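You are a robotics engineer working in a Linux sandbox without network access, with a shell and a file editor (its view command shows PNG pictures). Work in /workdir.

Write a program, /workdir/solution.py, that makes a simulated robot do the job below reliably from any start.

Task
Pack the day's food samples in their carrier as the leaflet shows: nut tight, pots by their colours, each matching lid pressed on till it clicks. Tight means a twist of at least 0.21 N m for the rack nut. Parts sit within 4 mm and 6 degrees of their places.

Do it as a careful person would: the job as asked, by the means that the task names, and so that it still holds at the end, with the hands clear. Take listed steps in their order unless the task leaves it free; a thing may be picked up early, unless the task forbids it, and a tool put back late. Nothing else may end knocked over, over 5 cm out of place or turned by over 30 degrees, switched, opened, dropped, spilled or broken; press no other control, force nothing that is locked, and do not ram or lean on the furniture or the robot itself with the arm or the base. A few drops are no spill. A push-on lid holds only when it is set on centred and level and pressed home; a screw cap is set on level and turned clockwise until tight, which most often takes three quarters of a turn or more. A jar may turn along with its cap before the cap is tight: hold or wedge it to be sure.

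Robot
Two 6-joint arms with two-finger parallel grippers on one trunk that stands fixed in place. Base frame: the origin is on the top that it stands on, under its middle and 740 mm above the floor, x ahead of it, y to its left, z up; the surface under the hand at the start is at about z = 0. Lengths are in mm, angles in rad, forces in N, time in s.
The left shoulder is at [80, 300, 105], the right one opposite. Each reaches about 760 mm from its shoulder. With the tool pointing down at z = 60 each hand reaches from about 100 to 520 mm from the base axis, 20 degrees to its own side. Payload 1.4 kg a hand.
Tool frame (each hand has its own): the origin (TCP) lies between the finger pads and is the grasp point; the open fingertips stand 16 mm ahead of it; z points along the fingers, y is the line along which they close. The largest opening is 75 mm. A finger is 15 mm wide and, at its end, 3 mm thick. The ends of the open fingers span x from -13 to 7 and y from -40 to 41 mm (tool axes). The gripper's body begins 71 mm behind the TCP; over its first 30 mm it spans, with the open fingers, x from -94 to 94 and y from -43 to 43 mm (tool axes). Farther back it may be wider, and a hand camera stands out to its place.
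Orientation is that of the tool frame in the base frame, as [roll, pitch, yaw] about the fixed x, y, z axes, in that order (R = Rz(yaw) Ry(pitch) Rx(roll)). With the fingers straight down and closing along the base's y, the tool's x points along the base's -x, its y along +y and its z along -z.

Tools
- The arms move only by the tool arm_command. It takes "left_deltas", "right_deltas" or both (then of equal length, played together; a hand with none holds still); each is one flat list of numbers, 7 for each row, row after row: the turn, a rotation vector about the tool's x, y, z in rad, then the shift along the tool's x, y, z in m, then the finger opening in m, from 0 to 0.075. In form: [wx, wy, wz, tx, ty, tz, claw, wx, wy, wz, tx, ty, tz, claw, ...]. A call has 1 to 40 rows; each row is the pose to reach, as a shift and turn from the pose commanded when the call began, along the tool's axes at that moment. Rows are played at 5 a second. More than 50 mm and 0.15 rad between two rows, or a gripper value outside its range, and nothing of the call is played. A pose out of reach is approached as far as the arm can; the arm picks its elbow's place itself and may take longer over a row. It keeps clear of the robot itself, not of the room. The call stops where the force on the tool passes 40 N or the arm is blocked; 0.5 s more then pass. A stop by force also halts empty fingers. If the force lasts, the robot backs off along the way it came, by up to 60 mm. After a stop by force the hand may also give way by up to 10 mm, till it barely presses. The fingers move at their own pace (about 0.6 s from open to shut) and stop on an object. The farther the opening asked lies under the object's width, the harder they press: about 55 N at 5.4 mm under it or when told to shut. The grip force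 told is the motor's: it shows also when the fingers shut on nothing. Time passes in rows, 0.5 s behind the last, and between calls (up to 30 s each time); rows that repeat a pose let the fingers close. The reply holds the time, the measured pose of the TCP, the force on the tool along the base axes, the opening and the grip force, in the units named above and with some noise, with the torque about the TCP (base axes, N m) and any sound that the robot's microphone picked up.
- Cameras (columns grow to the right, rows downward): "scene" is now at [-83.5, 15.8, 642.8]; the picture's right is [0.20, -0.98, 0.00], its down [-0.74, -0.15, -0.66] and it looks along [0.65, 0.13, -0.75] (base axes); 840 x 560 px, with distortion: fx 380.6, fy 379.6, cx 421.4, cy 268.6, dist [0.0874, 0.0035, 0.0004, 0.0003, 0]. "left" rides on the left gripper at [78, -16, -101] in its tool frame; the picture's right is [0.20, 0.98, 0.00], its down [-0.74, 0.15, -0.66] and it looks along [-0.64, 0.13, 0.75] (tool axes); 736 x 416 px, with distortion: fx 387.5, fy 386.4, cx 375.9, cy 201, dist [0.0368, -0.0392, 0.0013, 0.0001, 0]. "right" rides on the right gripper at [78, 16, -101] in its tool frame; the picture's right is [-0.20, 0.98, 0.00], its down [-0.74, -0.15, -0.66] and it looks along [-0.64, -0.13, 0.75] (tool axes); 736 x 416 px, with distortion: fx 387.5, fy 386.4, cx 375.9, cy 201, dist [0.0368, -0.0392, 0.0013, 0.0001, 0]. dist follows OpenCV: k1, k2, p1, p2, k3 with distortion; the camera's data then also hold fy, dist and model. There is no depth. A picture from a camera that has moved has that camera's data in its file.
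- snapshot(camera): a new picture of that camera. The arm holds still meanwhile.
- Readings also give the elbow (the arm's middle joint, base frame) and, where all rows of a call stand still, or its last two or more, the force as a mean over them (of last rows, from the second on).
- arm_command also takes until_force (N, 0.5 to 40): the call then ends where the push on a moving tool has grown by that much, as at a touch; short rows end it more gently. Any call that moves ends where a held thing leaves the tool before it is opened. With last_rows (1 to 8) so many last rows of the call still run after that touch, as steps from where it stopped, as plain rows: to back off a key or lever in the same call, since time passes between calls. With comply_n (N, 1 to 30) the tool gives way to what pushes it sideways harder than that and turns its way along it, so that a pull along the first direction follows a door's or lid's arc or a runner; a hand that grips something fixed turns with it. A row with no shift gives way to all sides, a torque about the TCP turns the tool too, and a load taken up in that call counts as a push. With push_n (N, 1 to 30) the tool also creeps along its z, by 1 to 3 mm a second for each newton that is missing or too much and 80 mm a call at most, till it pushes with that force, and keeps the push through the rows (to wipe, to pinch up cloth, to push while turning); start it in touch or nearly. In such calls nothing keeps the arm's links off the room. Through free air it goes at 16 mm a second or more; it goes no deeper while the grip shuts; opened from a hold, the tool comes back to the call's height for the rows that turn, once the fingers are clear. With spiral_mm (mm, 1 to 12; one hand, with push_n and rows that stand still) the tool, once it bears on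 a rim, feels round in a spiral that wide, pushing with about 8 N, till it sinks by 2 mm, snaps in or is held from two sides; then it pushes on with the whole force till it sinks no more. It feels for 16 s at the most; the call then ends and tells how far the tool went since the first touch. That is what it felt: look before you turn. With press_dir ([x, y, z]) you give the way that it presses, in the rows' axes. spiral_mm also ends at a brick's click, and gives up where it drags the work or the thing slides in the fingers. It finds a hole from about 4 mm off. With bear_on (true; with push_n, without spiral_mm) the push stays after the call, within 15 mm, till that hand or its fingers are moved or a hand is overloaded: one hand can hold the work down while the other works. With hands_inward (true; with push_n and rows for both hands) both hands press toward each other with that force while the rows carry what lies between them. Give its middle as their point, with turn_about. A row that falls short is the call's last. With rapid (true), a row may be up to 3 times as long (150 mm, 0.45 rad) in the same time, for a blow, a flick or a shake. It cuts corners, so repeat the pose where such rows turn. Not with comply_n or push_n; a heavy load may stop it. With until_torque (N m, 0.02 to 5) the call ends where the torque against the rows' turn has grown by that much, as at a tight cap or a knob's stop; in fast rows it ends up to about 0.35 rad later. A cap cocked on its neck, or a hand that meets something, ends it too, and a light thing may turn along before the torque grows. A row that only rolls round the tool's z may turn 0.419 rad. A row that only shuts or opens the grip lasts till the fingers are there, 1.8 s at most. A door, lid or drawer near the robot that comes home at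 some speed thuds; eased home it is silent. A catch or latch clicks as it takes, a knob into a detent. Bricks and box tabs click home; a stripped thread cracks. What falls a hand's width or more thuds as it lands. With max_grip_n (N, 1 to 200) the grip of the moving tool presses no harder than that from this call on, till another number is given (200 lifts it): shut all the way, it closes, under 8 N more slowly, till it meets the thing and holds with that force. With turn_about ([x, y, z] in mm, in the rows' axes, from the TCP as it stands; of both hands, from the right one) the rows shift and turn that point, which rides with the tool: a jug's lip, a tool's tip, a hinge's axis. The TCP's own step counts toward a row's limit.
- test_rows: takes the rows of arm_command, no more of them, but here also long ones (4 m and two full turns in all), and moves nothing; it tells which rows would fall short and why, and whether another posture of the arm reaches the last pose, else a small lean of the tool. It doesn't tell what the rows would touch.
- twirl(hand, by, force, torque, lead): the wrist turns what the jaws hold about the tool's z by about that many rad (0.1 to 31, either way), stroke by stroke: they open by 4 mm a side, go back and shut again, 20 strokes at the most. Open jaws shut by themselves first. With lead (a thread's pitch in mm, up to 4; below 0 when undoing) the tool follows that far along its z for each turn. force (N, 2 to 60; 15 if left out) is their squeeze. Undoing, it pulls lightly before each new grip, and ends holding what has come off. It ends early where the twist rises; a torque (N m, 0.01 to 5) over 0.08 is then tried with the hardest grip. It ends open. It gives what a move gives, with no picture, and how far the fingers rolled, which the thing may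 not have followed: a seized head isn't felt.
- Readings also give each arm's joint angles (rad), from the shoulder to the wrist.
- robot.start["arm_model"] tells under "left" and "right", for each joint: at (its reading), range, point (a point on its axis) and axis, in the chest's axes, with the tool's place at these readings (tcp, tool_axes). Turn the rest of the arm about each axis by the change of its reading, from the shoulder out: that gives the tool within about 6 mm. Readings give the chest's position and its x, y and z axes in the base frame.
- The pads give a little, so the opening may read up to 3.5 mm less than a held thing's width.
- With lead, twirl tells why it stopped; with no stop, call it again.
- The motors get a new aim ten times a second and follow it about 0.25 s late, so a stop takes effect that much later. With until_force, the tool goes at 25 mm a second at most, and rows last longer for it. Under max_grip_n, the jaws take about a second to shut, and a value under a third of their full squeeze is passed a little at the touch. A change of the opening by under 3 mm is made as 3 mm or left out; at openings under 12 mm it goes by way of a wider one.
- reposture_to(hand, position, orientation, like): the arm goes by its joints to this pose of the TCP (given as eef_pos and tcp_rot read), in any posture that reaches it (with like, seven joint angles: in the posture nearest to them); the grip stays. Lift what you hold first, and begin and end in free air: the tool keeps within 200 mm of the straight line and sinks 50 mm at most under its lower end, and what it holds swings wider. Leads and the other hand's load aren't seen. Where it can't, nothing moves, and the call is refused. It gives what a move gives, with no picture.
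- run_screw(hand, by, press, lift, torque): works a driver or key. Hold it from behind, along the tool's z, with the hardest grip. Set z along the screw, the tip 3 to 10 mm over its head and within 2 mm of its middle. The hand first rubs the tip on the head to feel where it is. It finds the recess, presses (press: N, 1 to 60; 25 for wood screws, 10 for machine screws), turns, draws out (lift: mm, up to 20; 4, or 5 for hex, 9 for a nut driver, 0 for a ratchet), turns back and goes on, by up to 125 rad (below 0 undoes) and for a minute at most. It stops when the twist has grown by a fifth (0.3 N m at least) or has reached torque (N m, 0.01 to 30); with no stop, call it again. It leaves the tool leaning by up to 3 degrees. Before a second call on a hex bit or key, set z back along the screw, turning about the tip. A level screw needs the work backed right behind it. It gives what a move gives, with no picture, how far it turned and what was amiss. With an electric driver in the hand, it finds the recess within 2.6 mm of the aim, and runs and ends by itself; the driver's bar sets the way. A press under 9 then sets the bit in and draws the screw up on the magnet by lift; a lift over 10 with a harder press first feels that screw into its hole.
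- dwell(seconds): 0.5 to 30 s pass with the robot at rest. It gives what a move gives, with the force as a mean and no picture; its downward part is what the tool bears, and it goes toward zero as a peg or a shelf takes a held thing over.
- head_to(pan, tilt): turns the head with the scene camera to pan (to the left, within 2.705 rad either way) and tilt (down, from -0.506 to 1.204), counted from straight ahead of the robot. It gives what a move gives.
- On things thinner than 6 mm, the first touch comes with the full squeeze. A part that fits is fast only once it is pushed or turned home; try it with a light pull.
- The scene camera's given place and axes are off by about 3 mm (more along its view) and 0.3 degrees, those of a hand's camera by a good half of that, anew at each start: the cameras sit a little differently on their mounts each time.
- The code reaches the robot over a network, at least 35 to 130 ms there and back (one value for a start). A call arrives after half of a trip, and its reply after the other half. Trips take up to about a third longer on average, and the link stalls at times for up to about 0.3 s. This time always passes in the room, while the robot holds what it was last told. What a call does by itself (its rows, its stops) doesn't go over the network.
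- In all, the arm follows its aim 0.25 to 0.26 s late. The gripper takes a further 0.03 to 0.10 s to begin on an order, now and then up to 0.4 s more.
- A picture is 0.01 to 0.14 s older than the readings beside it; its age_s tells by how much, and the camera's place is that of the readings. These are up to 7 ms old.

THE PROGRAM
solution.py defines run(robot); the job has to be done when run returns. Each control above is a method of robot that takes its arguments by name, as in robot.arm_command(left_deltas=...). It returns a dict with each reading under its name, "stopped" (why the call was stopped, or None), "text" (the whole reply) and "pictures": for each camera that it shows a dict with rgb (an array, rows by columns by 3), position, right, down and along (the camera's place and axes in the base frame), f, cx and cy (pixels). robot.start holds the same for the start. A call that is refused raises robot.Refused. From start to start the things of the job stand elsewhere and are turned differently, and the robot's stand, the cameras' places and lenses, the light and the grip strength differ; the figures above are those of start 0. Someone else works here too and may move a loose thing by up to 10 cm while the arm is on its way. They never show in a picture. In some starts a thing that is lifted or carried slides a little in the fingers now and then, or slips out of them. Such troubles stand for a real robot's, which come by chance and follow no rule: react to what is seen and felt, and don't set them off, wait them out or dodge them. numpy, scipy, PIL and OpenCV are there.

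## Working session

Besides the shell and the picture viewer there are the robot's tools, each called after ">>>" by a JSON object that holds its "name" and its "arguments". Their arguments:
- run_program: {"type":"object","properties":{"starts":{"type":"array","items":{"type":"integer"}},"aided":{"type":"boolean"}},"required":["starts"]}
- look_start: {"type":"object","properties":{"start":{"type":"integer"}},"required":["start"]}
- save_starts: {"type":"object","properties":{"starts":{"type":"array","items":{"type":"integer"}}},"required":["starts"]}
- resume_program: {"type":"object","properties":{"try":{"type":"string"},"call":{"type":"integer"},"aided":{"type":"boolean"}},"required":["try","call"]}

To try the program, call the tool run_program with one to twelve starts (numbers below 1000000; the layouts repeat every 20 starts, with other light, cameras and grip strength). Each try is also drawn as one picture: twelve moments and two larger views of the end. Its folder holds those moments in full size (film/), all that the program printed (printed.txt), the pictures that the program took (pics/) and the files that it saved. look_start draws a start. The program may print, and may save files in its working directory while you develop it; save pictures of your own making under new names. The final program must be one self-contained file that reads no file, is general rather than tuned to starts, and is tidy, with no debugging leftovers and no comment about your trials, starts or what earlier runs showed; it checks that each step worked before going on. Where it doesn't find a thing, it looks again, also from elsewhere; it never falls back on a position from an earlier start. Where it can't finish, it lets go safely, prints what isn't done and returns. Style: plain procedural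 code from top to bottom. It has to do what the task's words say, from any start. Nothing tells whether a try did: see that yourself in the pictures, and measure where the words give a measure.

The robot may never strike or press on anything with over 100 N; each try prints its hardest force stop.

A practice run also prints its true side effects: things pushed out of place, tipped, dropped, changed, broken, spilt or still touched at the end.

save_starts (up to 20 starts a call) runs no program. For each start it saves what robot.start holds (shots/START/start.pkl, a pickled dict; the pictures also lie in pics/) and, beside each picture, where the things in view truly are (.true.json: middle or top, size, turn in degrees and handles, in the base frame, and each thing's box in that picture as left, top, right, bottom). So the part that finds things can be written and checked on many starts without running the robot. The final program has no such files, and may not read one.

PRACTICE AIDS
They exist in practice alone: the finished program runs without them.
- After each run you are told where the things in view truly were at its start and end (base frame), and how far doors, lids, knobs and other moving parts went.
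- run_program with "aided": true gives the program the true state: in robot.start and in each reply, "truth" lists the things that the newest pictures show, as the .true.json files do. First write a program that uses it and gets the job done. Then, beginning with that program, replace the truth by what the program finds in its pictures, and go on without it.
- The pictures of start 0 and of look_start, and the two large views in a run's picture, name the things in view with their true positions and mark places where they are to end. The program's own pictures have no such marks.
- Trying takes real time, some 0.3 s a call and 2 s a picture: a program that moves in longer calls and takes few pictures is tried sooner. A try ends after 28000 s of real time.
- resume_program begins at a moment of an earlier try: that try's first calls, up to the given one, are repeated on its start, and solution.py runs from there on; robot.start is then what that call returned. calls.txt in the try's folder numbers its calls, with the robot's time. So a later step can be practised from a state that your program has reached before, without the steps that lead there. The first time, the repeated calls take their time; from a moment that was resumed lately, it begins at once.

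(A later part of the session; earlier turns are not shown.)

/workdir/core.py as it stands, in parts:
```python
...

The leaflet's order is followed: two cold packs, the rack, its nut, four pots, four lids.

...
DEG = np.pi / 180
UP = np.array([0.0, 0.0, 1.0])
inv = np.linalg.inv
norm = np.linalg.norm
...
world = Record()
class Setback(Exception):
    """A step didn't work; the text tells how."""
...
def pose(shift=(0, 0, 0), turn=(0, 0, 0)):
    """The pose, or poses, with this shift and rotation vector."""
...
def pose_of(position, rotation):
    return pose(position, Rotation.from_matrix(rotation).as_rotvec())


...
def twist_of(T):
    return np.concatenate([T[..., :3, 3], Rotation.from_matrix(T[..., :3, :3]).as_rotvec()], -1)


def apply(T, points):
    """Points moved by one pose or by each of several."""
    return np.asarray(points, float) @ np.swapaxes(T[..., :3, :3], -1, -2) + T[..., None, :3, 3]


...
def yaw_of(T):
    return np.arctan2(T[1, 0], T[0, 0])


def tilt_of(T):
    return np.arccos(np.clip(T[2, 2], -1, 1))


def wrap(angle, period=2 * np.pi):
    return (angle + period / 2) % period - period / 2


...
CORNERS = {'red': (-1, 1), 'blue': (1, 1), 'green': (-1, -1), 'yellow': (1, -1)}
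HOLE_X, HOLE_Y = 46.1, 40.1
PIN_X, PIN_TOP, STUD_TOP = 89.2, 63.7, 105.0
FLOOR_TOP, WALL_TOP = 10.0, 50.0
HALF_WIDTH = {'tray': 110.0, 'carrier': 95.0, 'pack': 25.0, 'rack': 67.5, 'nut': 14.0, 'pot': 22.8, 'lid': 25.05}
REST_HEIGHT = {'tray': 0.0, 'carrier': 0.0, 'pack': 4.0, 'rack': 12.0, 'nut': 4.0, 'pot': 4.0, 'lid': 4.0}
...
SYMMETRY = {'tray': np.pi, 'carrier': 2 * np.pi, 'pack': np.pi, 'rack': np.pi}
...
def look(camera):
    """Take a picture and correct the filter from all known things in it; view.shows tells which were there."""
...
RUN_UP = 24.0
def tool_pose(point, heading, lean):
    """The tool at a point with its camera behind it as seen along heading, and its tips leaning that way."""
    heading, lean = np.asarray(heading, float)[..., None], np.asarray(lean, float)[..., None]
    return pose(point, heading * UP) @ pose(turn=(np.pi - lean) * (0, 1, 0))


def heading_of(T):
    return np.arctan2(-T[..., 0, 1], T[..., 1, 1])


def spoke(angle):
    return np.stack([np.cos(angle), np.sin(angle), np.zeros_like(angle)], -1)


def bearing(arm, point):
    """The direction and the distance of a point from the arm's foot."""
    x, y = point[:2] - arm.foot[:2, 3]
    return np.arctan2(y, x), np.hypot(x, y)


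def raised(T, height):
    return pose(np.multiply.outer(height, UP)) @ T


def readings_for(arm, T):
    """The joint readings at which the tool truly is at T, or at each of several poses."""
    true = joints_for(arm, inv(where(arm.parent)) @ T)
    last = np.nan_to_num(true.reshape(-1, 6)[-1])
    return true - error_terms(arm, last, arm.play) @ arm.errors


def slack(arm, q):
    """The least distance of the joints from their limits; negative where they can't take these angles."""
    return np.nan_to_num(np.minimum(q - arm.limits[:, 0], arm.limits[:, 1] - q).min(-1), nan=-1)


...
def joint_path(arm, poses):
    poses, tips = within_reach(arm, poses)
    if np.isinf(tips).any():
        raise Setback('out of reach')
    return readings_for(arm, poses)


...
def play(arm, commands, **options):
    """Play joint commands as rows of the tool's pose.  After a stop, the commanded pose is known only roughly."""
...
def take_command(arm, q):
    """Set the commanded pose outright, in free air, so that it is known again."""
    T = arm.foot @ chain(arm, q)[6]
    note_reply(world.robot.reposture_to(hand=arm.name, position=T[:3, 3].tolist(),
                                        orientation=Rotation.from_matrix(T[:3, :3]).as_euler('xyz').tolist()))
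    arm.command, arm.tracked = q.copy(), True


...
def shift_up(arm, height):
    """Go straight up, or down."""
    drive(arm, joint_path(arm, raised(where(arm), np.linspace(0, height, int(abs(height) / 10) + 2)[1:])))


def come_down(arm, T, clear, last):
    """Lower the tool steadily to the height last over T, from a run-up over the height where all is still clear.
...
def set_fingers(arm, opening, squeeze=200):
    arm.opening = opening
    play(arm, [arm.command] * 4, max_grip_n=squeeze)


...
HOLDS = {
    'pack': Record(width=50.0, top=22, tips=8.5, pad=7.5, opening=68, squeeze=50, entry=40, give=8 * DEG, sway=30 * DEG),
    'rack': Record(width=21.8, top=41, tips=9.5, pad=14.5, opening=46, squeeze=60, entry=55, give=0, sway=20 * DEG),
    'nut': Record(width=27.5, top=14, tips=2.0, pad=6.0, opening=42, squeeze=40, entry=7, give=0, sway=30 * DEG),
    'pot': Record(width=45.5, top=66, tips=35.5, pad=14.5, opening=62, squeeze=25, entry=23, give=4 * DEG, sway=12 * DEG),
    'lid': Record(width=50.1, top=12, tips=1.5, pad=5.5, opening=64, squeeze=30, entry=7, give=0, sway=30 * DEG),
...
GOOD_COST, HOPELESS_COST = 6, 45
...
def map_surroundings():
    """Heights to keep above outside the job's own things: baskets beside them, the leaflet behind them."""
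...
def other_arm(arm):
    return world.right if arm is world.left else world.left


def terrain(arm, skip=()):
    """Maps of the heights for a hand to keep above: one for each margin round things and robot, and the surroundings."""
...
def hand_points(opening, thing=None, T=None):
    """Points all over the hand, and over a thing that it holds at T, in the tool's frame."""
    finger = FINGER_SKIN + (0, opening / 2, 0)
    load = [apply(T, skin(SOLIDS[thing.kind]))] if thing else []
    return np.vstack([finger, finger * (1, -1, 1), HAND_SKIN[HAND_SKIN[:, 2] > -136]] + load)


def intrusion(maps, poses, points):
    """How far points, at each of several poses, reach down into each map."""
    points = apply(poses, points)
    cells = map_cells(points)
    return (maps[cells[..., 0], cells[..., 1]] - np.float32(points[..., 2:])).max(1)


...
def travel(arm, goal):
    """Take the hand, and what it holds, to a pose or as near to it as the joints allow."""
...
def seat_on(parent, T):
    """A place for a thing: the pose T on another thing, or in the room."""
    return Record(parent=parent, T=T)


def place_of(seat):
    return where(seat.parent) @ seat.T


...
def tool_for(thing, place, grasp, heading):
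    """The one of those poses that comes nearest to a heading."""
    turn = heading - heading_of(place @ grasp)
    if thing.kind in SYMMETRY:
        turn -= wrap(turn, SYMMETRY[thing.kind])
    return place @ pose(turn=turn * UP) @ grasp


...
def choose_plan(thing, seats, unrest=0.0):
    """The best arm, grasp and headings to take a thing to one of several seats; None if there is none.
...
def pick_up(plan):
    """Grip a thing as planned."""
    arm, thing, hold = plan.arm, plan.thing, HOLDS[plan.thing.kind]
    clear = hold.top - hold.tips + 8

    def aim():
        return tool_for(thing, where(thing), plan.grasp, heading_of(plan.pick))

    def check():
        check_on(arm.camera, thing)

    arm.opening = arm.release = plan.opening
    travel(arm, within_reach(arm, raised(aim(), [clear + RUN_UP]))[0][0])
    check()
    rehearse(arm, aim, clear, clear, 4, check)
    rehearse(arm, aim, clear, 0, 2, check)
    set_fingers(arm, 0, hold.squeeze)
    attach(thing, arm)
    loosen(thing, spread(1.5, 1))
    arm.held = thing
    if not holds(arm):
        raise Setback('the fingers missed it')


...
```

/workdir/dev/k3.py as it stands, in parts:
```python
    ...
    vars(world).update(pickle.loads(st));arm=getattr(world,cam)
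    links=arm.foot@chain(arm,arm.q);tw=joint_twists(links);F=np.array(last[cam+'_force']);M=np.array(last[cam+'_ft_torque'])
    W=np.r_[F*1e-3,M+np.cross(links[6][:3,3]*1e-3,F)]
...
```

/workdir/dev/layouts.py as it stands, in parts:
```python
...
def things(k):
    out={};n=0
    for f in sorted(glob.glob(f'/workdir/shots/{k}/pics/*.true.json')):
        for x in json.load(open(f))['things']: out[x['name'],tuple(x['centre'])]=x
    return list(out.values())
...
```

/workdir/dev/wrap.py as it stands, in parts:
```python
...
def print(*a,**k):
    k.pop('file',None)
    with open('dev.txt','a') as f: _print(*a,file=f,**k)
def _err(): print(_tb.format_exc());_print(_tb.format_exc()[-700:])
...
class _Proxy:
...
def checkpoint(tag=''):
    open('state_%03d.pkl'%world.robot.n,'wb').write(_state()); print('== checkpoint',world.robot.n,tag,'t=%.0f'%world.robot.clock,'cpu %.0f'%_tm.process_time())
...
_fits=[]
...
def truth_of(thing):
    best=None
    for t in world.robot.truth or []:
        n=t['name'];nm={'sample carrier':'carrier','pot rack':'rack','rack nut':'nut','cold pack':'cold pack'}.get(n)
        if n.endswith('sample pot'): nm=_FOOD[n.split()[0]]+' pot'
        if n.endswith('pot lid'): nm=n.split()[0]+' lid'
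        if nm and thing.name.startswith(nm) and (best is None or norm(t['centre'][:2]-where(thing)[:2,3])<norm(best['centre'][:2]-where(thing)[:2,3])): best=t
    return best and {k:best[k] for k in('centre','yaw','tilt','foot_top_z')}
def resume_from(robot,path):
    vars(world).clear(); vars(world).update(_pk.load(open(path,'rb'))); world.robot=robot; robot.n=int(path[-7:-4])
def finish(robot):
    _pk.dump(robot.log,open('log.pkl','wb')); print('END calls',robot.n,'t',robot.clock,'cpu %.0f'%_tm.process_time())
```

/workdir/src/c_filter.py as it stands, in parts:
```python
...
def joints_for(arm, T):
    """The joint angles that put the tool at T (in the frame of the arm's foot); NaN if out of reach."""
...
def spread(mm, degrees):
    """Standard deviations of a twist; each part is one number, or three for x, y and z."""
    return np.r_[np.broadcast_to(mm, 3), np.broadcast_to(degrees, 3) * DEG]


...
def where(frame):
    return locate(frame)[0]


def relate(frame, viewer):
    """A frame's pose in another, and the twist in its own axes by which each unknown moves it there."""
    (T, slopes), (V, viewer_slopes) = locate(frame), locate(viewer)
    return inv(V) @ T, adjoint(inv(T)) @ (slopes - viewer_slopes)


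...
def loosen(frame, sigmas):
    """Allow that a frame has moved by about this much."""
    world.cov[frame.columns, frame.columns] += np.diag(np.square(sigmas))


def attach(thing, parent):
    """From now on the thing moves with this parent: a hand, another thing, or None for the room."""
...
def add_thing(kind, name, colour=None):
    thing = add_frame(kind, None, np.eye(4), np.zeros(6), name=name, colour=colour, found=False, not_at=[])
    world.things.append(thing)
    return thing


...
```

```bash
cd /workdir && cat > src/g_find.py <<'E'
# ---------------------------------------------------------------------------------------- finding

def park(arm):
    """Swing an arm aside, out of the head's view and the other arm's way."""
    goal = tool_pose(arm.foot[:3, 3] + 270 * spoke(arm.side) + 190 * UP, arm.side, .25)
    if norm(where(arm)[:3, 3] - goal[:3, 3]) > 60:
        travel(arm, goal)


def look_at(arm, point, turn=0.0):
    """A picture of a point with a hand's camera, from a safe height and a place clear of the surroundings."""
    direction, distance = bearing(arm, point)
    backs = np.minimum(np.arange(100, 281, 30), distance - 200)
    leans = np.maximum((backs - 100) / 300, -.3) + max(distance - 400, 0) / 500
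    goals = tool_pose((*point[:2], 170) - np.outer(backs, spoke(direction + turn)), direction + turn, leans)
    depths = intrusion(terrain(arm, [arm.held]), goals, hand_points(arm.opening))[:, -2:].max(1)
    travel(arm, goals[np.maximum(depths, -10).argmin()])
    return look(arm.camera)


def survey():
    """Raise the hands, find all things from the head, and learn each arm's errors from a few views of them."""
    for arm in world.arms:
        take_command(arm, joints_for(arm, tool_pose((270, 0, 190), 0, .25)))
        drive(arm, [arm.command + (arm.side, 0, 0, 0, 0, 0)])
    for _ in range(2):
        view = look(world.scene)
        for thing in world.things[:-1]:
            if not thing.found:
                search(view, thing)
        if all(thing.found for thing in world.things[:-1]):
            break
    groups = ([*world.packs, world.rack], [*world.pots.values(), *world.lids.values(), world.nut], [world.carrier])
    places = [[where(thing)[:3, 3] for thing in group if thing.found] for group in groups]
    if not all(places):
        raise Setback('the parts are not in sight')
    middles = [np.mean(some, 0) for some in places]
    search(view, world.tray, middles[1], 70)
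    world.surroundings = map_surroundings()
    for arm in world.arms:
        goods, carrier = min(middles[:2], key=lambda middle: bearing(arm, middle)[1]), middles[2]
        for point, turn in ((carrier, 0), (goods, .6), (goods, -.6), (carrier, .6), (carrier, -.6)):
            look_at(arm, point, turn)
        park(arm)
    for thing in world.things[:-1]:
        if not thing.found:
            find(thing)
    world.surroundings = map_surroundings()


def find(thing):
    """Look for a thing that has been lost: from the head, and then all over the table with the hands' cameras."""
    for arm in world.arms:
        park(arm)
    if search(look(world.scene), thing):
        return
    last = where(thing)[:3, 3]
    points = [np.array([x, y, 0.0]) for x in (190, 380) for y in (-300, -100, 100, 300)]
    for point in [last] * int(last[0] > 90) + sorted(points, key=lambda point: norm(point - last)):
        arm = min(world.arms, key=lambda arm: bearing(arm, point)[1])
        park(other_arm(arm))
        if any(search(look_at(arm, point, turn), thing) for turn in (.4, -.4)):
            return
    thing.not_at = []
    raise Setback(f'the {thing.name} is nowhere to be seen')


def lose(thing, why):
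    """Give up on where a thing is, so that it is looked for anew."""
    attach(thing, None)
    thing.found = False
    raise Setback(why)


def check_on(camera, thing):
    """Look whether a thing is still where it was taken to be."""
    before = where(thing)[:3, 3]
    view = look(camera)
    if view.shows[thing.name] is False and not search(view, thing, before, 130):
        thing.not_at.append(before)
        lose(thing, f'the {thing.name} has gone')
    if norm(where(thing)[:3, 3] - before) > 12:
        raise Setback(f'the {thing.name} has moved')


def see_where_it_stays(arm, thing):
    """Find a thing again that has just been let go, from other sides if need be."""
    if look(arm.camera).shows[thing.name]:
        return
    for turn in (0, .7, -.7):
        if look_at(arm, where(thing)[:3, 3], turn).shows[thing.name]:
            return
        loosen(thing, spread(4, 5))
    lose(thing, f'the {thing.name} did not stay')


E
git mv 2>/dev/null; rm src/g_job.py; cat > src/h_job.py <<'E'
# --------------------------------------------------------------------------------------- handling

def pick_up(plan):
    """Grip a thing as planned."""
    arm, thing, hold = plan.arm, plan.thing, HOLDS[plan.thing.kind]
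    clear = hold.top - hold.tips + 8

    def aim():
        return tool_for(thing, where(thing), plan.grasp, heading_of(plan.pick))

    def check():
        check_on(arm.camera, thing)

    park(other_arm(arm))
    arm.opening = plan.opening
    travel(arm, raised(aim(), clear + RUN_UP))
    check()
    rehearse(arm, aim, clear, clear, 4, check)
    rehearse(arm, aim, clear, 0, 2, check)
    set_fingers(arm, 0, hold.squeeze)
    if not -5 < arm.width - hold.width < 2.5:
        loosen(thing, spread(5, 3))
        raise Setback(f'the fingers missed the {thing.name}')
    plan.origin = seat_on(None, where(thing))
    attach(thing, arm)
    loosen(thing, spread(1.5, 1))
    arm.held, arm.plan, thing.not_at = thing, plan, []


def check_hold(arm):
    """Feel whether the fingers still hold their thing."""
    thing = arm.held
    if arm.width < HOLDS[thing.kind].width / 3:
        arm.held = None
        lose(thing, f'the {thing.name} slipped out')


def carry_over(arm, seat, heading):
    """Bring the held thing over a seat, and rehearse the way down; returns the tool's pose at the seat."""
    thing, entry = arm.held, HOLDS[arm.held.kind].entry

    def aim():
        return tool_for(thing, place_of(seat), inv(thing.T), heading)

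    def check():
        check_hold(arm)
        loosen(thing, spread(.3, .2))
        look(arm.camera)

    travel(arm, raised(aim(), entry + 5 + RUN_UP))
    check()
    rehearse(arm, aim, entry + 12, entry + 12, 6, check)
    rehearse(arm, aim, entry + 5, entry + 5, 1.2, check)
    return aim()


def lower_in(arm, T):
    """Lower the tool to T, never far beyond where it has got to; returns the height that is left."""
    left, before = where(arm)[2, 3] - T[2, 3], np.inf
    while 1.5 < left < before - 2:
        drive(arm, joint_path(arm, raised(T, np.linspace(left, max(left - 12, -2.5), 4)[1:])))
        left, before = where(arm)[2, 3] - T[2, 3], left
    return left


def jiggle(arm, T, radius):
    """Circle and twist a little while bearing lightly on what is in the way, so that the held thing drops in."""
    angles = np.linspace(0, 2 * np.pi, 13)
    sizes = np.minimum(np.minimum(angles, angles[::-1]), 1)
    twists = np.sin(2 * angles) * (.7 * DEG * radius if arm.held.kind in SYMMETRY else 0)
    poses = pose(turn=np.outer(twists, UP)) @ pose_of((0, 0, 0), T[:3, :3])
    poses[:, :3, 3] = (*T[:2, 3], where(arm)[2, 3] - 5) + radius * sizes[:, None] * spoke(angles)
    drive(arm, joint_path(arm, poses))


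def set_down(arm, seat, heading):
    """Set the held thing on a seat; tells whether it went all the way."""
    entry = HOLDS[arm.held.kind].entry
    T = carry_over(arm, seat, heading)
    come_down(arm, T, entry + 5, max(entry - 10, -2))
    left = lower_in(arm, T)
    for radius in (2, 4):
        if left > 2.5:
            jiggle(arm, T, radius)
            left = lower_in(arm, T)
    check_hold(arm)
    return left < 2.5


def press_home(arm):
    """Press the held lid on, ever harder, till it is heard to click."""
    lid, q, point = arm.held, arm.q.copy(), where(arm.held)[:3, 3]
    for force in range(12, 37, 4):
        reply = press(arm, q, point, force)
        lid.clicked = world.snaps > arm.plan.snaps
        if lid.clicked or reply[arm.name + '_force'][2] > 30:
            break
    press(arm, q, point, 0)
    return lid.clicked


def let_go(arm, parent):
    """Open the fingers, rise clear of the thing and see where it stays."""
    thing, hold = arm.held, HOLDS[arm.held.kind]
    play(arm, [arm.q + arm.trim])
    set_fingers(arm, arm.plan.opening)
    attach(thing, parent)
    loosen(thing, spread(1.5, 1))
    arm.held = None
    shift_up(arm, hold.top - hold.tips + 25)
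    see_where_it_stays(arm, thing)


def move(plan):
    """Take a thing to its seat as planned."""
    arm, thing = plan.arm, plan.thing
    pick_up(plan)
    plan.snaps = world.snaps
    for _ in range(3):
        if set_down(arm, plan.seat, heading_of(plan.put)) and (plan.seat.parent not in POTS() or press_home(arm)):
            let_go(arm, plan.seat.parent)
            world.vacated.append(Record(kind=thing.kind, seat=plan.origin))
            return
    raise Setback(f'the {thing.name} will not go home')


def put_back(arm):
    """Set the held thing down where it was taken from."""
    set_down(arm, arm.plan.origin, heading_of(arm.plan.pick))
    let_go(arm, None)


def back_off():
    """After a setback: let go of what is only touched, and raise the hands that are low."""
    for arm in world.arms:
        try:
            if arm.held:
                check_hold(arm)
        except Setback as setback:
            print(setback)
        try:
            if not arm.held and arm.opening == 0:
                set_fingers(arm, min(max(arm.width + 14, 42), 75))
            if where(arm)[2, 3] < 140:
                shift_up(arm, min(140 - where(arm)[2, 3], 50))
        except Setback as setback:
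            print(setback)


# ---------------------------------------------------------------------------------------- the nut

def plan_strokes():
    """The arm, the lean and the row of headings that give the longest easy stroke round the stud."""
    stud, ways = apply(where(world.carrier), [NUT_GRIP])[0], []
    for arm, lean in itertools.product(world.arms, np.arange(0, 26, 5) * DEG):
        direction, distance = bearing(arm, stud)
        headings = direction + np.arange(102, -103, -6) * DEG
        poses = tool_pose(stud, headings, lean)
        fits = slack(arm, readings_for(arm, raised(poses, 6))) > .08
        fits &= intrusion(terrain(arm, [world.nut]), poses, hand_points(HOLDS['nut'].opening))[:, -1] < 0
        for good, run in itertools.groupby(range(len(fits)), fits.__getitem__):
            run = list(run)
            ways += [(len(run) - 40 * lean - distance / 50, arm, lean, headings[run])] * bool(good and len(run) > 5)
    if not ways:
        raise Setback('the nut is out of reach')
    return max(ways, key=lambda way: way[0])[1:]


def tighten():
    """Turn the nut down, stroke by stroke, till it resists with well over the twist that counts as tight."""
    nut, hold = world.nut, HOLDS['nut']
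    arm, lean, headings = plan_strokes()

    def aim(heading=headings[0]):
        return tool_pose(apply(where(world.carrier), [NUT_GRIP])[0], heading, lean)

    def check():
        look(arm.camera)

    park(other_arm(arm))
    arm.opening = hold.opening
    travel(arm, raised(aim(), 32 + RUN_UP))
    check()
    rehearse(arm, aim, 32, 32, 3, check)
    come_down(arm, aim(), 32, 0)
    twists = [.06] * 3
    for _ in range(int(9 * 2 * np.pi / np.ptp(headings)) + 1):
        set_fingers(arm, 0, 45)
        if not -4 < arm.width - hold.width < 2.5:
            raise Setback('the fingers missed the nut')
        parts = 1 if nut.T[2, 3] > TUBE_TOP + 1.6 else len(headings) // 3
        for part in np.array_split(headings[1:], parts):
            twists.append(drive(arm, joint_path(arm, aim(part)))[arm.name + '_ft_torque'][2])
            twist = min(twists[-2:]) - np.median(twists[:-2][:12])
            if twist > TIGHT + .08:
                break
        play(arm, [arm.q + arm.trim])
        set_fingers(arm, hold.opening)
        nut.T[2, 3] = max(nut.T[2, 3] - THREAD_PITCH * (headings[0] - part[-1]) / (2 * np.pi), TUBE_TOP)
        loosen(nut, spread((0, 0, .3), 0))
        loosen(world.carrier, spread((1, 1, 0), (0, 0, 1)))
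        if twist > TIGHT + .08:
            shift_up(arm, 40)
            check()
            nut.tight = nut.T[2, 3] < TUBE_TOP + 2.5
            return
        drive(arm, joint_path(arm, aim(headings[::-1])))
        check()
    raise Setback('the nut keeps turning')


# ---------------------------------------------------------------------------------------- the job

def sits(thing, seat):
    """Whether a thing is on a seat, well within the 4 mm and 6 degrees that are allowed."""
    T = inv(seat.T) @ relate(thing, seat.parent)[0]
    turn = wrap(yaw_of(T), SYMMETRY[thing.kind]) if thing.kind in SYMMETRY else 0
    return (thing.found and thing.parent is seat.parent and (thing.kind != 'lid' or thing.clicked)
            and norm(T[:2, 3]) < 3.5 and T[2, 3] < 3.5 and np.hypot(tilt_of(T), turn) < 5 * DEG)


def still_open(pairs):
    """The pairs of a thing and a seat for it of which neither is done with."""
    done = [(thing, seat) for thing, seat in pairs if sits(thing, seat)]
    return [(thing, seat) for thing, seat in pairs if not any(thing is a or seat is b for a, b in done)]


def next_plan(pairs, unrest):
    """The first good plan for one of the pairs; else one that sets a thing where it is easier to take; else any."""
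    plans = []
    for thing, seat in pairs:
        plans += filter(None, [choose_plan(thing, [seat], unrest)])
        if plans and plans[-1].cost < GOOD_COST + unrest:
            return plans[-1]
    for thing, seat in pairs:
        others = [where(other)[:3, 3] for other in world.things[1:-1] if other.found]
        for spot in (spot.seat for spot in world.vacated if spot.kind == thing.kind):
            if spot.T[2, 3] < 15 and norm(others - spot.T[:3, 3], axis=1).min() > 2 * HALF_WIDTH[thing.kind] + 5:
                first = choose_plan(thing, [spot], unrest)
                before, thing.T = thing.T, inv(where(thing.parent)) @ spot.T
                second = first and choose_plan(thing, [seat], unrest)
                thing.T = before
                if second:
                    first.cost += second.cost + 2
                    plans.append(first)
    if not plans:
        raise Setback(f'there is no way to bring the {pairs[0][0].name} to its place')
    return min(plans, key=lambda plan: plan.cost)


def stow(pairs):
    """Do one step of the leaflet, given the pairs of a thing and a seat that it may take; tells whether it is done."""
    setbacks = 0
    for _ in range(6 + 3 * len(pairs)):
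        try:
            for arm in world.arms:
                if arm.held:
                    put_back(arm)
            if not still_open(pairs):
                break
            for thing in [world.carrier] + [thing for thing, _ in still_open(pairs)]:
                if not thing.found:
                    find(thing)
            move(next_plan(still_open(pairs), min(.7 * max(setbacks - 1, 0), 3)))
            setbacks = 0
        except Setback as setback:
            print(setback)
            setbacks += 1
            back_off()
    return not still_open(pairs)


def far_first(pairs, arm):
    """Far seats come first, so that the hand needn't reach over what it has set down."""
    return sorted(pairs, key=lambda pair: -bearing(arm, place_of(pair[1])[:3, 3])[1])


def screw_on():
    """Set the nut on the stud and tighten it; tells whether it is tight."""
    for _ in range(4):
        if world.nut.tight or not stow([(world.nut, seat_on(world.carrier, pose(THREAD_START * UP)))]):
            break
        try:
            tighten()
        except Setback as setback:
            print(setback)
            back_off()
    return world.nut.tight


def pack_carrier():
    """Follow the leaflet; returns the names of the steps that are not done."""
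    carrier = world.carrier
    pockets = [seat_on(carrier, pose((0, y, FLOOR_TOP))) for y in (-POCKET_Y, POCKET_Y)]
    packs = far_first([(pack, pocket) for pocket in pockets for pack in world.packs], world.left)
    rack = [(world.rack, seat_on(carrier, pose(WALL_TOP * UP)))]
    pots = far_first([(world.pots[colour], seat_on(carrier, pose((a * HOLE_X, b * HOLE_Y, PACK_TOP))))
                      for colour, (a, b) in CORNERS.items()], world.right)
    lids = [(world.lids[pot.colour], seat_on(pot, pose(LID_REST * UP))) for pot, _ in pots]
    steps = [('the cold packs', packs), ('the rack', rack), ('the nut', None), ('the pots', pots), ('the lids', lids)]
    for number, (_, pairs) in enumerate(steps):
        if not (stow(pairs) if pairs else screw_on()):
            return [name for name, _ in steps[number:]]
    for arm in world.arms:
        park(arm)
    shows = look(world.scene).shows
    return [name for name, pairs in steps[3:] if still_open(pairs) or any(shows[thing.name] is False for thing, _ in pairs)]


def run(robot):
    set_up(robot)
    try:
        survey()
        undone = pack_carrier()
    except (Setback, robot.Refused) as setback:
        undone = [f'the job ({setback})']
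    for arm in world.arms:
        try:
            if arm.held:
                put_back(arm)
            park(arm)
        except (Setback, robot.Refused) as setback:
            undone.append(f'clearing the {arm.name} hand ({setback})')
    print('Not done: ' + ', '.join(undone) if undone else 'The carrier is packed.')
E
python3 - <<'E'
def sub(f,a,b,n=1):
    s=open(f).read(); assert s.count(a)>=1,(f,a); open(f,'w').write(s.replace(a,b))
sub('src/h_job.py',"""        if set_down(arm, plan.seat, heading_of(plan.put)) and (plan.seat.parent not in POTS() or press_home(arm)):
""","""        if set_down(arm, plan.seat, heading_of(plan.put)) and (not on_pot or press_home(arm)):
""")
sub('src/h_job.py',"""    plan.snaps = world.snaps
""","""    plan.snaps, on_pot = world.snaps, thing.kind == 'lid' and plan.seat.parent is not None
""")
sub('src/h_job.py',"""def plan_strokes():""","""TIGHT = .21  # N m
THREAD_PITCH = 1.25
# Where the tool grips the nut, at any height of it on the thread.
NUT_GRIP = 103 * UP


def plan_strokes():""")
sub('src/b_shapes.py',"FLOOR_TOP, WALL_TOP = 10.0, 50.0\n","FLOOR_TOP, PACK_TOP, WALL_TOP, TUBE_TOP, THREAD_START = 10.0, 32.0, 50.0, 91.0, 98.5\nPOCKET_Y, LID_REST = 40.0, 60.0\n")
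sub('src/c_filter.py',"found=False, not_at=[])","found=False, not_at=[],\n                      clicked=False, tight=False)")
E
cat > dev/common.py <<'E'
_rehearse,_come_down,_lower_in,_move,_stow,_tighten,_survey,_set_down,_let_go,_find,_jiggle,_press,_run,_pick_up,_search=rehearse,come_down,lower_in,move,stow,tighten,survey,set_down,let_go,find,jiggle,press,run,pick_up,search
def rehearse(arm,aim,clear,last,tol,check):
    def chk():
        T=raised(aim(),last);a=where(arm)[:3,3]-T[:3,3];check();T=raised(aim(),last);d=bearing(arm,T[:3,3])[0]
        R=np.array([spoke(d),spoke(d+np.pi/2),UP]);print('    rehearse at %.0f: track'%last,(R@a).round(1),'miss',(R@(where(arm)[:3,3]-T[:3,3])).round(1),'rot',(twist_of(where(arm)@inv(T))[3:]/DEG).round(1),'trim',(arm.trim*1e3).round())
    _rehearse(arm,aim,clear,last,tol,chk)
def show(p):
    a=p.arm;f=lambda T:'r%3.0f h%4.0f'%(bearing(a,T[:3,3])[1],wrap(heading_of(T)-bearing(a,T[:3,3])[0])/DEG)
    print('PLAN',p.thing.name,a.name,'open',p.opening,'lean %2.0f shift %2.0f'%(np.arcsin(p.grasp[2,0])/-DEG,p.grasp[0,3]),'pick',f(p.pick),'put',f(p.put),'cost %.1f tip %.0f top %.0f'%(p.cost,p.way.tip/DEG,p.way.poses[:,2,3].max()),'' if p.seat.parent is not None else 'RELAY')
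def tline(th):
    t=truth_of(th);return '%s: true %s z%s yaw %s tilt %s'%(th.name,t['centre'][:2],t['foot_top_z'],t['yaw'],t['tilt']) if t else th.name+': no truth'
def tr(*ths):
    for th in ths: print('   ',tline(th),'est',(where(th)[:3,3]).round(1),'yaw %.1f'%(yaw_of(where(th))/DEG))
def ft(arm,r): print('   F',r[arm.name+'_force'],'M',r[arm.name+'_ft_torque'],'w',r[arm.name+'_width'],'ff',r[arm.name+'_finger_force'],'tcp',where(arm)[:3,3].round(1))
def move(p): checkpoint('plan');show(p);_move(p)
def pick_up(p): _pick_up(p);print('  gripped',p.arm.width);checkpoint('gripped')
def lower_in(arm,T):
    left=_lower_in(arm,T);print('  lower_in left %.1f'%left,'off',(where(arm)[:3,3]-T[:3,3]).round(1));return left
def set_down(arm,seat,heading):
    ok=_set_down(arm,seat,heading)
    if not ok: print('STUCK',arm.held.name);tr(arm.held);checkpoint('stuck')
    return ok
def jiggle(arm,T,radius): print('JIGGLE',arm.held.name,radius);checkpoint('jiggle');_jiggle(arm,T,radius)
def press(arm,q,point,force):
    r=_press(arm,q,point,force);print('  press',force,r[arm.name+'_force'],((arm.q-q)*1e3).round());return r
def let_go(arm,parent):
    th=arm.held;seat=arm.plan.seat;_let_go(arm,parent);T=inv(seat.T)@relate(th,seat.parent)[0]
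    print('  placed',T[:3,3].round(1),'tilt %.1f'%(tilt_of(T)/DEG),'SITS' if sits(th,seat) else 'NOT SEATED',tline(th))
def find(th): print('FIND',th.name);checkpoint('find');_find(th);tr(th)
def search(view,th,*a):
    _fits.clear();r=_search(view,th,*a);print('  look search',view.camera.name,th.name,r,sorted(['%.2f/%.1f'%(f.merit,f.share) for f in _fits if f])[::-1][:3]);return r
_drive=drive
def tighten():
    global drive
    checkpoint('tighten');a,l,h=plan_strokes();print('TIGHTEN',a.name,round(l/DEG),round(np.ptp(h)/DEG));tw=[]
    def drive(arm,w):
        r=_drive(arm,w)
        if arm.opening==0: tw.append(r[arm.name+'_ft_torque'][2])
        return r
    try: _tighten()
    finally: drive=_drive;print('  twists',tw,'z %.1f'%world.nut.T[2,3],world.nut.tight);tr(world.nut,world.carrier)
def survey():
    _survey();checkpoint('surveyed')
    for th in world.things:
        t=truth_of(th)
        if not th.found or t and norm(where(th)[:2,3]-t['centre'][:2])>8: print('SURVEY',th.name,th.found,where(th)[:3,3],t)
def run(robot):
    robot=_Proxy(robot)
    try: _run(robot)
    except Exception: _err()
    finish(robot)
def resumed(robot,path,then=None):
    global set_up,survey
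    set_up=lambda r:resume_from(r,path);survey=then or (lambda:None)
    robot=_Proxy(robot)
    try: _run(robot)
    except Exception: _err()
    finish(robot)
E
echo > dev/x0.py; dev/mk.sh dev/x0.py; ls src; python3 -m pyflakes core.py 2>/dev/null | head
```

```text
a_head.py
b_shapes.py
c_filter.py
d_vision.py
e_move.py
f_plan.py
g_find.py
h_job.py
```

>>> {"name": "run_program", "arguments": {"starts": [19,2], "aided": true}}

```text
start 19: the program ran to its end; ended at 61 s after 14 calls; force stops 0; side effects: none; picture: runs/021_start19/film.png
truly, at the start (base frame, mm): sample carrier middle [255.0, -27.0, 53.0], turned -160.0 degrees; cold pack middle [153.0, 244.0, 15.0], turned -90.0 degrees; cold pack middle [225.0, 220.0, 15.0], turned -90.0 degrees; pot rack middle [335.0, 220.0, 33.0], turned -90.0 degrees; lentil sample pot middle [290.0, -350.0, 37.0], turned -90.0 degrees; omelette sample pot middle [160.0, -270.0, 37.0], turned -90.0 degrees; salad sample pot middle [290.0, -270.0, 37.0], turned -90.0 degrees; custard sample pot middle [160.0, -350.0, 37.0], turned -90.0 degrees; rack nut middle [160.0, -205.0, 11.0], turned -90.0 degrees; red pot lid middle [225.0, -230.0, 10.0], turned -90.0 degrees; blue pot lid middle [360.0, -220.0, 10.0], turned -90.0 degrees; green pot lid middle [360.0, -350.0, 10.0], turned -90.0 degrees; yellow pot lid middle [225.0, -315.0, 10.0], turned -90.0 degrees; sample pot tray middle [265.0, -280.0, 5.0], turned -90.0 degrees; teal t-shirt middle [357.0, 459.0, 48.0], its own corners (two of the hem, then the upper outer ends) [[366.0, 365.0, 8.0], [339.0, 469.0, 6.0], [486.0, 378.0, 16.0], [298.0, 390.0, 5.0]], the middle of its top edge [390.0, 569.0, 9.0], 12% lying open; cold pack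 tray middle [265.0, 220.0, 6.0], turned -90.0 degrees
truly, at the end (base frame, mm): sample carrier middle [255.0, -27.0, 53.0], turned -160.0 degrees; cold pack middle [153.0, 244.0, 15.0], turned -90.0 degrees; cold pack middle [225.0, 220.0, 15.0], turned -90.0 degrees; pot rack middle [335.0, 220.0, 33.0], turned -90.0 degrees; lentil sample pot middle [290.0, -350.0, 37.0], turned -90.0 degrees; omelette sample pot middle [160.0, -270.0, 37.0], turned -90.0 degrees; salad sample pot middle [290.0, -270.0, 37.0], turned -90.0 degrees; custard sample pot middle [160.0, -350.0, 37.0], turned -90.0 degrees; rack nut middle [160.0, -205.0, 11.0], turned -90.0 degrees; red pot lid middle [225.0, -230.0, 10.0], turned -90.0 degrees; blue pot lid middle [360.0, -220.0, 10.0], turned -90.0 degrees; green pot lid middle [360.0, -350.0, 10.0], turned -90.0 degrees; yellow pot lid middle [225.0, -315.0, 10.0], turned -90.0 degrees; red napkin middle [223.0, -545.0, 25.0], its own corners [[170.0, -453.0, 6.0], [170.0, -598.0, 7.0], [250.0, -637.0, 49.0], [284.0, -457.0, 6.0]], 35% lying open; cane basket middle [195.0, -528.0, 20.0], turned -90.0 degrees; teal t-shirt middle [357.0, 459.0, 48.0], its own corners (two of the hem, then the upper outer ends) [[366.0, 365.0, 8.0], [339.0, 469.0, 6.0], [486.0, 378.0, 16.0], [298.0, 390.0, 5.0]], the middle of its top edge [390.0, 569.0, 9.0], 12% lying open

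start 2: the program ran to its end; ended at 1295 s after 471 calls; force stops 0; side effects: none; picture: runs/021_start2/film.png
truly, at the start (base frame, mm): sample carrier middle [363.0, 102.0, 53.0], turned -3.0 degrees; cold pack middle [246.0, 349.0, 15.0], turned -83.0 degrees; cold pack middle [318.0, 357.0, 15.0], turned -83.0 degrees; pot rack middle [427.0, 370.0, 33.0], turned -83.0 degrees; lentil sample pot middle [375.0, -205.0, 37.0], turned -91.0 degrees; omelette sample pot middle [246.0, -122.0, 37.0], turned -91.0 degrees; salad sample pot middle [376.0, -125.0, 37.0], turned -91.0 degrees; custard sample pot middle [245.0, -201.0, 37.0], turned -91.0 degrees; rack nut middle [248.0, -57.0, 11.0], turned -91.0 degrees; red pot lid middle [312.0, -83.0, 10.0], turned -91.0 degrees; blue pot lid middle [470.0, -59.0, 10.0], turned -128.0 degrees; green pot lid middle [444.0, -206.0, 10.0], turned -91.0 degrees; yellow pot lid middle [310.0, -168.0, 10.0], turned -91.0 degrees; cold pack tray middle [358.0, 362.0, 6.0], turned -83.0 degrees; red napkin middle [323.0, -395.0, 25.0], its own corners [[270.0, -303.0, 6.0], [270.0, -448.0, 7.0], [350.0, -487.0, 49.0], [384.0, -307.0, 6.0]], 35% lying open; cane basket middle [295.0, -378.0, 20.0], turned -90.0 degrees
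truly, at the end (base frame, mm): sample carrier middle [363.0, 102.0, 53.0], turned -3.0 degrees; cold pack middle [360.0, 62.0, 21.0], turned -4.0 degrees; cold pack middle [367.0, 141.0, 21.0], turned -3.0 degrees; pot rack middle [363.0, 102.0, 71.0], turned 177.0 degrees; lentil sample pot middle [319.0, 145.0, 65.0], turned -24.0 degrees; omelette sample pot middle [410.0, 139.0, 65.0], turned -26.0 degrees; salad sample pot middle [314.0, 63.0, 65.0], turned -77.0 degrees; custard sample pot middle [405.0, 59.0, 65.0], turned 4.0 degrees; rack nut middle [363.0, 102.0, 98.0], turned -66.0 degrees; red pot lid middle [319.0, 145.0, 97.0], turned -68.0 degrees; blue pot lid middle [410.0, 139.0, 97.0], turned -70.0 degrees; green pot lid middle [314.0, 63.0, 97.0], turned 33.0 degrees; yellow pot lid middle [405.0, 59.0, 97.0], turned -85.0 degrees; red napkin middle [323.0, -395.0, 25.0], its own corners [[270.0, -303.0, 6.0], [270.0, -448.0, 7.0], [350.0, -487.0, 49.0], [384.0, -307.0, 6.0]], 35% lying open; cane basket middle [295.0, -378.0, 20.0], turned -90.0 degrees; cold pack tray middle [358.0, 362.0, 6.0], turned -83.0 degrees
```

```bash
cd /workdir; cat > dev/p.sh <<'E'
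#!/bin/bash
# short view of a run's printout:  p.sh NNN[_startK] [grep -v pattern] [width]
for f in /workdir/runs/$1*/dev.txt; do echo "#### $(basename $(dirname $f))"
sed -e 's/np.float64//g' -e 's/\([0-9]\.[0-9][0-9]\)[0-9]*/\1/g' -e "s/'centre': //g; s/'foot_top_z': //g; s/  */ /g; s/\.0\([], ]\)/\1/g" $f | grep -v -E "${2:-^ look|^== |rehearse|^ press|gripped|lower_in}" | cut -c1-${3:-220}; done
E
dev/p.sh 021_start19 zzz; dev/p.sh 021_start2 '^ look|^== |rehearse|gripped'
```

```text
#### 021_start19
 look 5 scene: 
 look search scene carrier True ['0.82/1.0', '0.52/1.0', '0.22/0.7']
 look search scene rack True ['0.99/1.0', '0.98/1.0', '0.47/1.0']
 look search scene cold pack 1 True ['0.85/1.0', '0.76/1.0', '0.65/1.0']
 look search scene cold pack 2 True ['0.81/1.0', '0.67/1.0', '0.64/1.0']
 look search scene red pot True ['0.94/1.0', '0.37/1.0', '0.28/1.0']
 look search scene blue pot True ['0.69/1.0', '0.47/1.0', '0.32/1.0']
 look search scene green pot True ['0.91/1.0', '0.33/0.5', '0.31/0.8']
 look search scene yellow pot True ['0.69/0.5', '0.63/0.8', '0.39/0.3']
 look search scene red lid True ['0.98/1.0', '0.98/1.0', '0.49/1.0']
 look search scene blue lid True ['1.00/1.0', '1.00/1.0', '1.00/1.0']
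 look search scene green lid True ['1.00/0.9', '1.00/0.9', '1.00/0.9']
 look search scene yellow lid True ['0.88/0.5', '0.70/0.5']
 look search scene nut True ['0.95/1.0', '0.61/1.0', '0.45/1.0']
 look search scene pot tray True ['1.00/0.8', '0.65/0.7', '0.62/0.8']
 look 8 left: fingers 0.97/1 3.2,0.1 | carrier 0.89/0.7 23,4.8 | gpot 0.73/0.5 0.5,0.1 | blid 1.00/1 0.4,0.1 | glid 1.00/0.7 0.1,0 | nut 0.98/0.8 0.1,0 | ptray 0.84/0.7 0.3,0.1
 look 10 left: fingers 0.97/1 0.1,0 | rack 0.99/0.9 7.1,0.4 | cp1 1.00/0.6 1.3,0.3
 look 12 left: fingers 0.97/1 0,0 | carrier 0.99/0.3 2.3,0.3 | rack 0.99/0.9 0.6,0 | cp1 1.00/0.5 0.2,0.1
Not done: the job (out of reach)
END calls 14 t 60.8 cpu 20
#### 021_start2
PLAN cold pack 1 left open 68 lean 5 shift 23 pick r193 h -92 put r405 h 33 cost 2.9 tip 4 top 146 
 lower_in left 0 off [-0.4 0.2 0. ]
 placed [-0.3 0.4 -0.6] tilt 0.2 SITS cold pack 1: true [360, 62] z[10, 32] yaw -3 tilt 0
PLAN cold pack 2 left open 68 lean 5 shift 35 pick r265 h -88 put r379 h 22 cost 3 tip 2 top 141 
 lower_in left 0.4 off [ 1. -0.6 0.4]
 placed [ 1.2 -0.7 -0.2] tilt 0.2 SITS cold pack 2: true [367, 141] z[10, 32] yaw -3 tilt 0
PLAN rack left open 46 lean 10 shift 0 pick r376 h 26 put r364 h -30 cost 0.8 tip 0 top 150 
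 lower_in left 35.8 off [-0.5 0.2 35.8]
JIGGLE rack 2
 lower_in left 0.6 off [-0.1 -1.2 0.6]
 placed [-0.3 -0.5 0.1] tilt 0.1 SITS rack: true [363, 102] z[50, 91] yaw 177 tilt 0
PLAN nut left open 42 lean 15 shift -3 pick r402 h -26 put r361 h -0 cost 1.2 tip 0 top 138 
 lower_in left 6.6 off [-1.4 0.8 6.6]
JIGGLE nut 2
 lower_in left 1.4 off [ 0.3 -0.6 1.4]
 placed [-0.3 -0.2 0.4] tilt 0.2 SITS nut: true [363, 102] z[98, 112] yaw -36 tilt 0
TIGHTEN left 0 204
 twists [0.05, 0.04, 0.04, 0.06, 0.01, 0.09, 0.05, 0.02, 0.06, 0.01, 0.06, 0.06, 0.07, -0.06, 0.01, 0.06, 0.08, 0.08, 0.01, 0.03, 0.08, 0.04, 0.01, 0.05, -0.04, 0.02, 0.05, 0.2, 0.54, 0.47] z 91.1 True
 nut: true [363, 102] z[91, 105] yaw -66 tilt 0 est [363.8 99.9 91.1] yaw -140.0
 carrier: true [363, 102] z[0, 105] yaw -3 tilt 0 est [364. 100.1 -0. ] yaw -3.5
PLAN blue pot left open 62 lean 15 shift -1 pick r462 h -3 put r388 h 21 cost 1.3 tip 0 top 172 
 lower_in left 0.3 off [-0.9 0.6 0.3]
 placed [-1.2 0.7 0.4] tilt 0.2 SITS blue pot: true [411, 140] z[32, 98] yaw -26 tilt 0
PLAN red pot right open 62 lean 25 shift -1 pick r327 h 2 put r514 h 27 cost 3 tip 0 top 136 
 lower_in left 0.7 off [ 0.1 -0.1 0.7]
 placed [ 0.5 -0.5 0.7] tilt 0.4 SITS red pot: true [319, 145] z[32, 98] yaw -24 tilt 0
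PLAN yellow pot right open 62 lean 30 shift -1 pick r207 h -33 put r498 h 56 cost 3 tip 0 top 132 
 lower_in left 1.2 off [0.7 0.2 1.2]
 placed [ 1.3 -1. 2.3] tilt 1.5 SITS yellow pot: true [407, 60] z[32, 98] yaw 15 tilt 0
PLAN green pot right open 62 lean 10 shift -0 pick r356 h -4 put r444 h 2 cost 0.7 tip 0 top 121 
the green pot has moved
PLAN green pot right open 62 lean 10 shift -0 pick r407 h -1 put r445 h 2 cost 0.7 tip 0 top 121 
 lower_in left 0.7 off [-0.8 -1.2 0.7]
 placed [-0.6 -1.3 0.4] tilt 0.7 SITS green pot: true [314, 64] z[32, 98] yaw -77 tilt 0
PLAN red lid left open 64 lean 5 shift -1 pick r459 h -3 put r302 h -5 cost 1.1 tip 2 top 137 
 lower_in left 1.1 off [-1.3 0.4 1.1]
 press 12 [3.9, -1.7, 13.6] [ 1. 2. 1. -1. 2. 1.]
 press 16 [2.4, -1.1, 17.9] [ 0. 4. 1. -0. 2. 0.]
 [329 arm_command t=938] None | heard: snap
 press 20 [1.2, -1, 19.4] [ 1. 4. 5. -5. 2. 1.]
 press 0 [1.7, -0.3, 2.1] [ 2. -0. 5. -6. 2. 2.]
 placed [ 0.6 -0.8 0.1] tilt 0.6 SITS red lid: true [319, 145] z[91, 103] yaw -68 tilt 0
PLAN yellow lid right open 64 lean 20 shift -4 pick r279 h 7 put r496 h 8 cost 2.5 tip 0 top 127 
 lower_in left -0.4 off [ 0.3 0.1 -0.4]
 press 12 [-5, -5.8, 4.6] [ 1. 2. 6. 4. -3. -1.]
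 press 16 [-0.6, -0.5, 11.2] [ 2. 5. 4. 7. -2. 1.]
 press 20 [-2.2, -1.5, 15.6] [ 2. 7. 5. 11. -3. 1.]
 [354 arm_command t=1002] None | heard: snap
 press 24 [1, 0.7, 19] [ 2. 7. 18. 4. -5. -1.]
 press 0 [-6.3, -5.8, -5.3] [ -0. 2. -11. 11. -0. 1.]
 placed [ 0. 0.1 -0.3] tilt 1.4 SITS yellow lid: true [407, 60] z[91, 103] yaw -73 tilt 0
PLAN green lid right open 64 lean 15 shift -3 pick r394 h -84 put r440 h 2 cost 1.6 tip 0 top 127 
 lower_in left 1.3 off [-0.2 -1.1 1.3]
 press 12 [-0.4, 0, 8.3] [ 2. 2. 7. -2. -2. 0.]
 press 16 [0.6, 1.3, 14.2] [ 4. 4. 7. 0. -2. 0.]
 press 20 [-0.1, 0.9, 17.1] [ 4. 4. 10. -1. -4. -1.]
 [381 arm_command t=1067] None | heard: snap
 press 24 [-0.4, -0.1, 20.3] [ 5. 7. 11. -0. -3. 1.]
 press 0 [-0.9, -0.2, 0.1] [ 1. 1. 4. -3. 0. 1.]
 placed [ 1.1 -0.1 -0.1] tilt 1.5 SITS green lid: true [314, 63] z[91, 103] yaw 33 tilt 0
PLAN blue lid right open 64 lean 40 shift -7 pick r472 h 58 put r556 h 17 cost 10.9 tip 0 top 135 
 lower_in left 0.5 off [0.6 0.2 0.5]
 press 12 [0.4, 0.8, 12.8] [ 1. 6. 3. 7. -5. 1.]
 press 16 [1.5, 2, 16.8] [ 2. 3. 12. 4. -4. 2.]
 [411 arm_command t=1142] stopped in row 4 (right hand): the arm was blocked; the commanded pose is now the measured one | stops so far: 1 / stopped in row 4 (right hand): the arm was blocked; the commanded pose is now t
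stopped in row 4 (right hand): the arm was blocked; the commanded pose is now the measured one
 [412 arm_command t=1144] None | stops so far: 1
 [413 arm_command t=1150] None | stops so far: 1
 [414 reposture_to t=1151] None | stops so far: 1
 [416 arm_command t=1155] None | stops so far: 1
 [418 arm_command t=1158] None | stops so far: 1
 [420 arm_command t=1163] None | stops so far: 1
 lower_in left 0.3 off [-0.1 -0.1 0.3]
 [421 arm_command t=1164] None | stops so far: 1
 [422 arm_command t=1165] None | stops so far: 1
 [423 arm_command t=1167] None | stops so far: 1
 placed [ 77. 193.2 -85.7] tilt 1.1 NOT SEATED blue lid: true [470, -59] z[4, 16] yaw -127 tilt 0
PLAN blue lid right open 57.1 lean 30 shift -5 pick r470 h -4 put r327 h 5 cost 11.5 tip 0 top 43 RELAY
 [425 arm_command t=1180] None | stops so far: 1
 [427 arm_command t=1184] None | stops so far: 1
 [429 arm_command t=1188] None | stops so far: 1
 [431 arm_command t=1191] None | stops so far: 1
 [432 arm_command t=1195] None | stops so far: 1
 [434 arm_command t=1199] None | stops so far: 1
 [436 arm_command t=1203] None | stops so far: 1
 [438 arm_command t=1208] None | stops so far: 1
 lower_in left -0.3 off [-1.7 -1. -0.3]
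 [439 arm_command t=1208] None | stops so far: 1
 [440 arm_command t=1210] None | stops so far: 1
 [441 arm_command t=1212] None | stops so far: 1
 placed [ 1.7 1.1 -0.4] tilt 0.1 NOT SEATED blue lid: true [311, -85] z[4, 16] yaw -108 tilt 0
PLAN blue lid left open 64 lean 10 shift -2 pick r457 h -2 put r384 h 3 cost 1.2 tip 2 top 137 
 [443 arm_command t=1222] None | stops so far: 1
 [444 arm_command t=1225] None | stops so far: 1
 [445 arm_command t=1234] None | stops so far: 1
 [446 arm_command t=1242] None | stops so far: 1
 [448 arm_command t=1245] None | stops so far: 1
 [450 arm_command t=1250] None | stops so far: 1
 [452 arm_command t=1252] None | stops so far: 1
 [453 arm_command t=1259] None | stops so far: 1
 [455 arm_command t=1263] None | stops so far: 1
 [457 arm_command t=1267] None | stops so far: 1
 [459 arm_command t=1271] None | stops so far: 1
 lower_in left 0.7 off [-1.2 -0.4 0.7]
 [460 arm_command t=1273] None | stops so far: 1
 press 12 [2.8, -0.7, 12.5] [-1. 3. 2. -1. 0. 1.]
 [461 arm_command t=1274] None | stops so far: 1
 press 16 [1, -0.4, 14.9] [-1. 5. 2. -0. 0. 1.]
 [462 arm_command t=1276] None | stops so far: 1
 press 20 [0.3, -0.1, 17.2] [-1. 5. 6. -2. 1. 4.]
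 [463 arm_command t=1277] None | heard: snap / stops so far: 1
 press 24 [1.7, 0.4, 20.8] [-1. 8. 12. -9. -2. 5.]
 [464 arm_command t=1279] None | stops so far: 1
 press 0 [-2.5, 2.2, -1.8] [ 0. 3. 10. -9. -1. 5.]
 [465 arm_command t=1279] None | stops so far: 1
 [466 arm_command t=1281] None | stops so far: 1
 [467 arm_command t=1283] None | stops so far: 1
 placed [ 0.6 -0. -1.3] tilt 0.6 SITS blue lid: true [410, 139] z[91, 103] yaw -70 tilt 0
 [469 arm_command t=1293] None | stops so far: 1
 [470 arm_command t=1295] None | stops so far: 1
The carrier is packed.
END calls 471 t 1294.6 cpu 135
```

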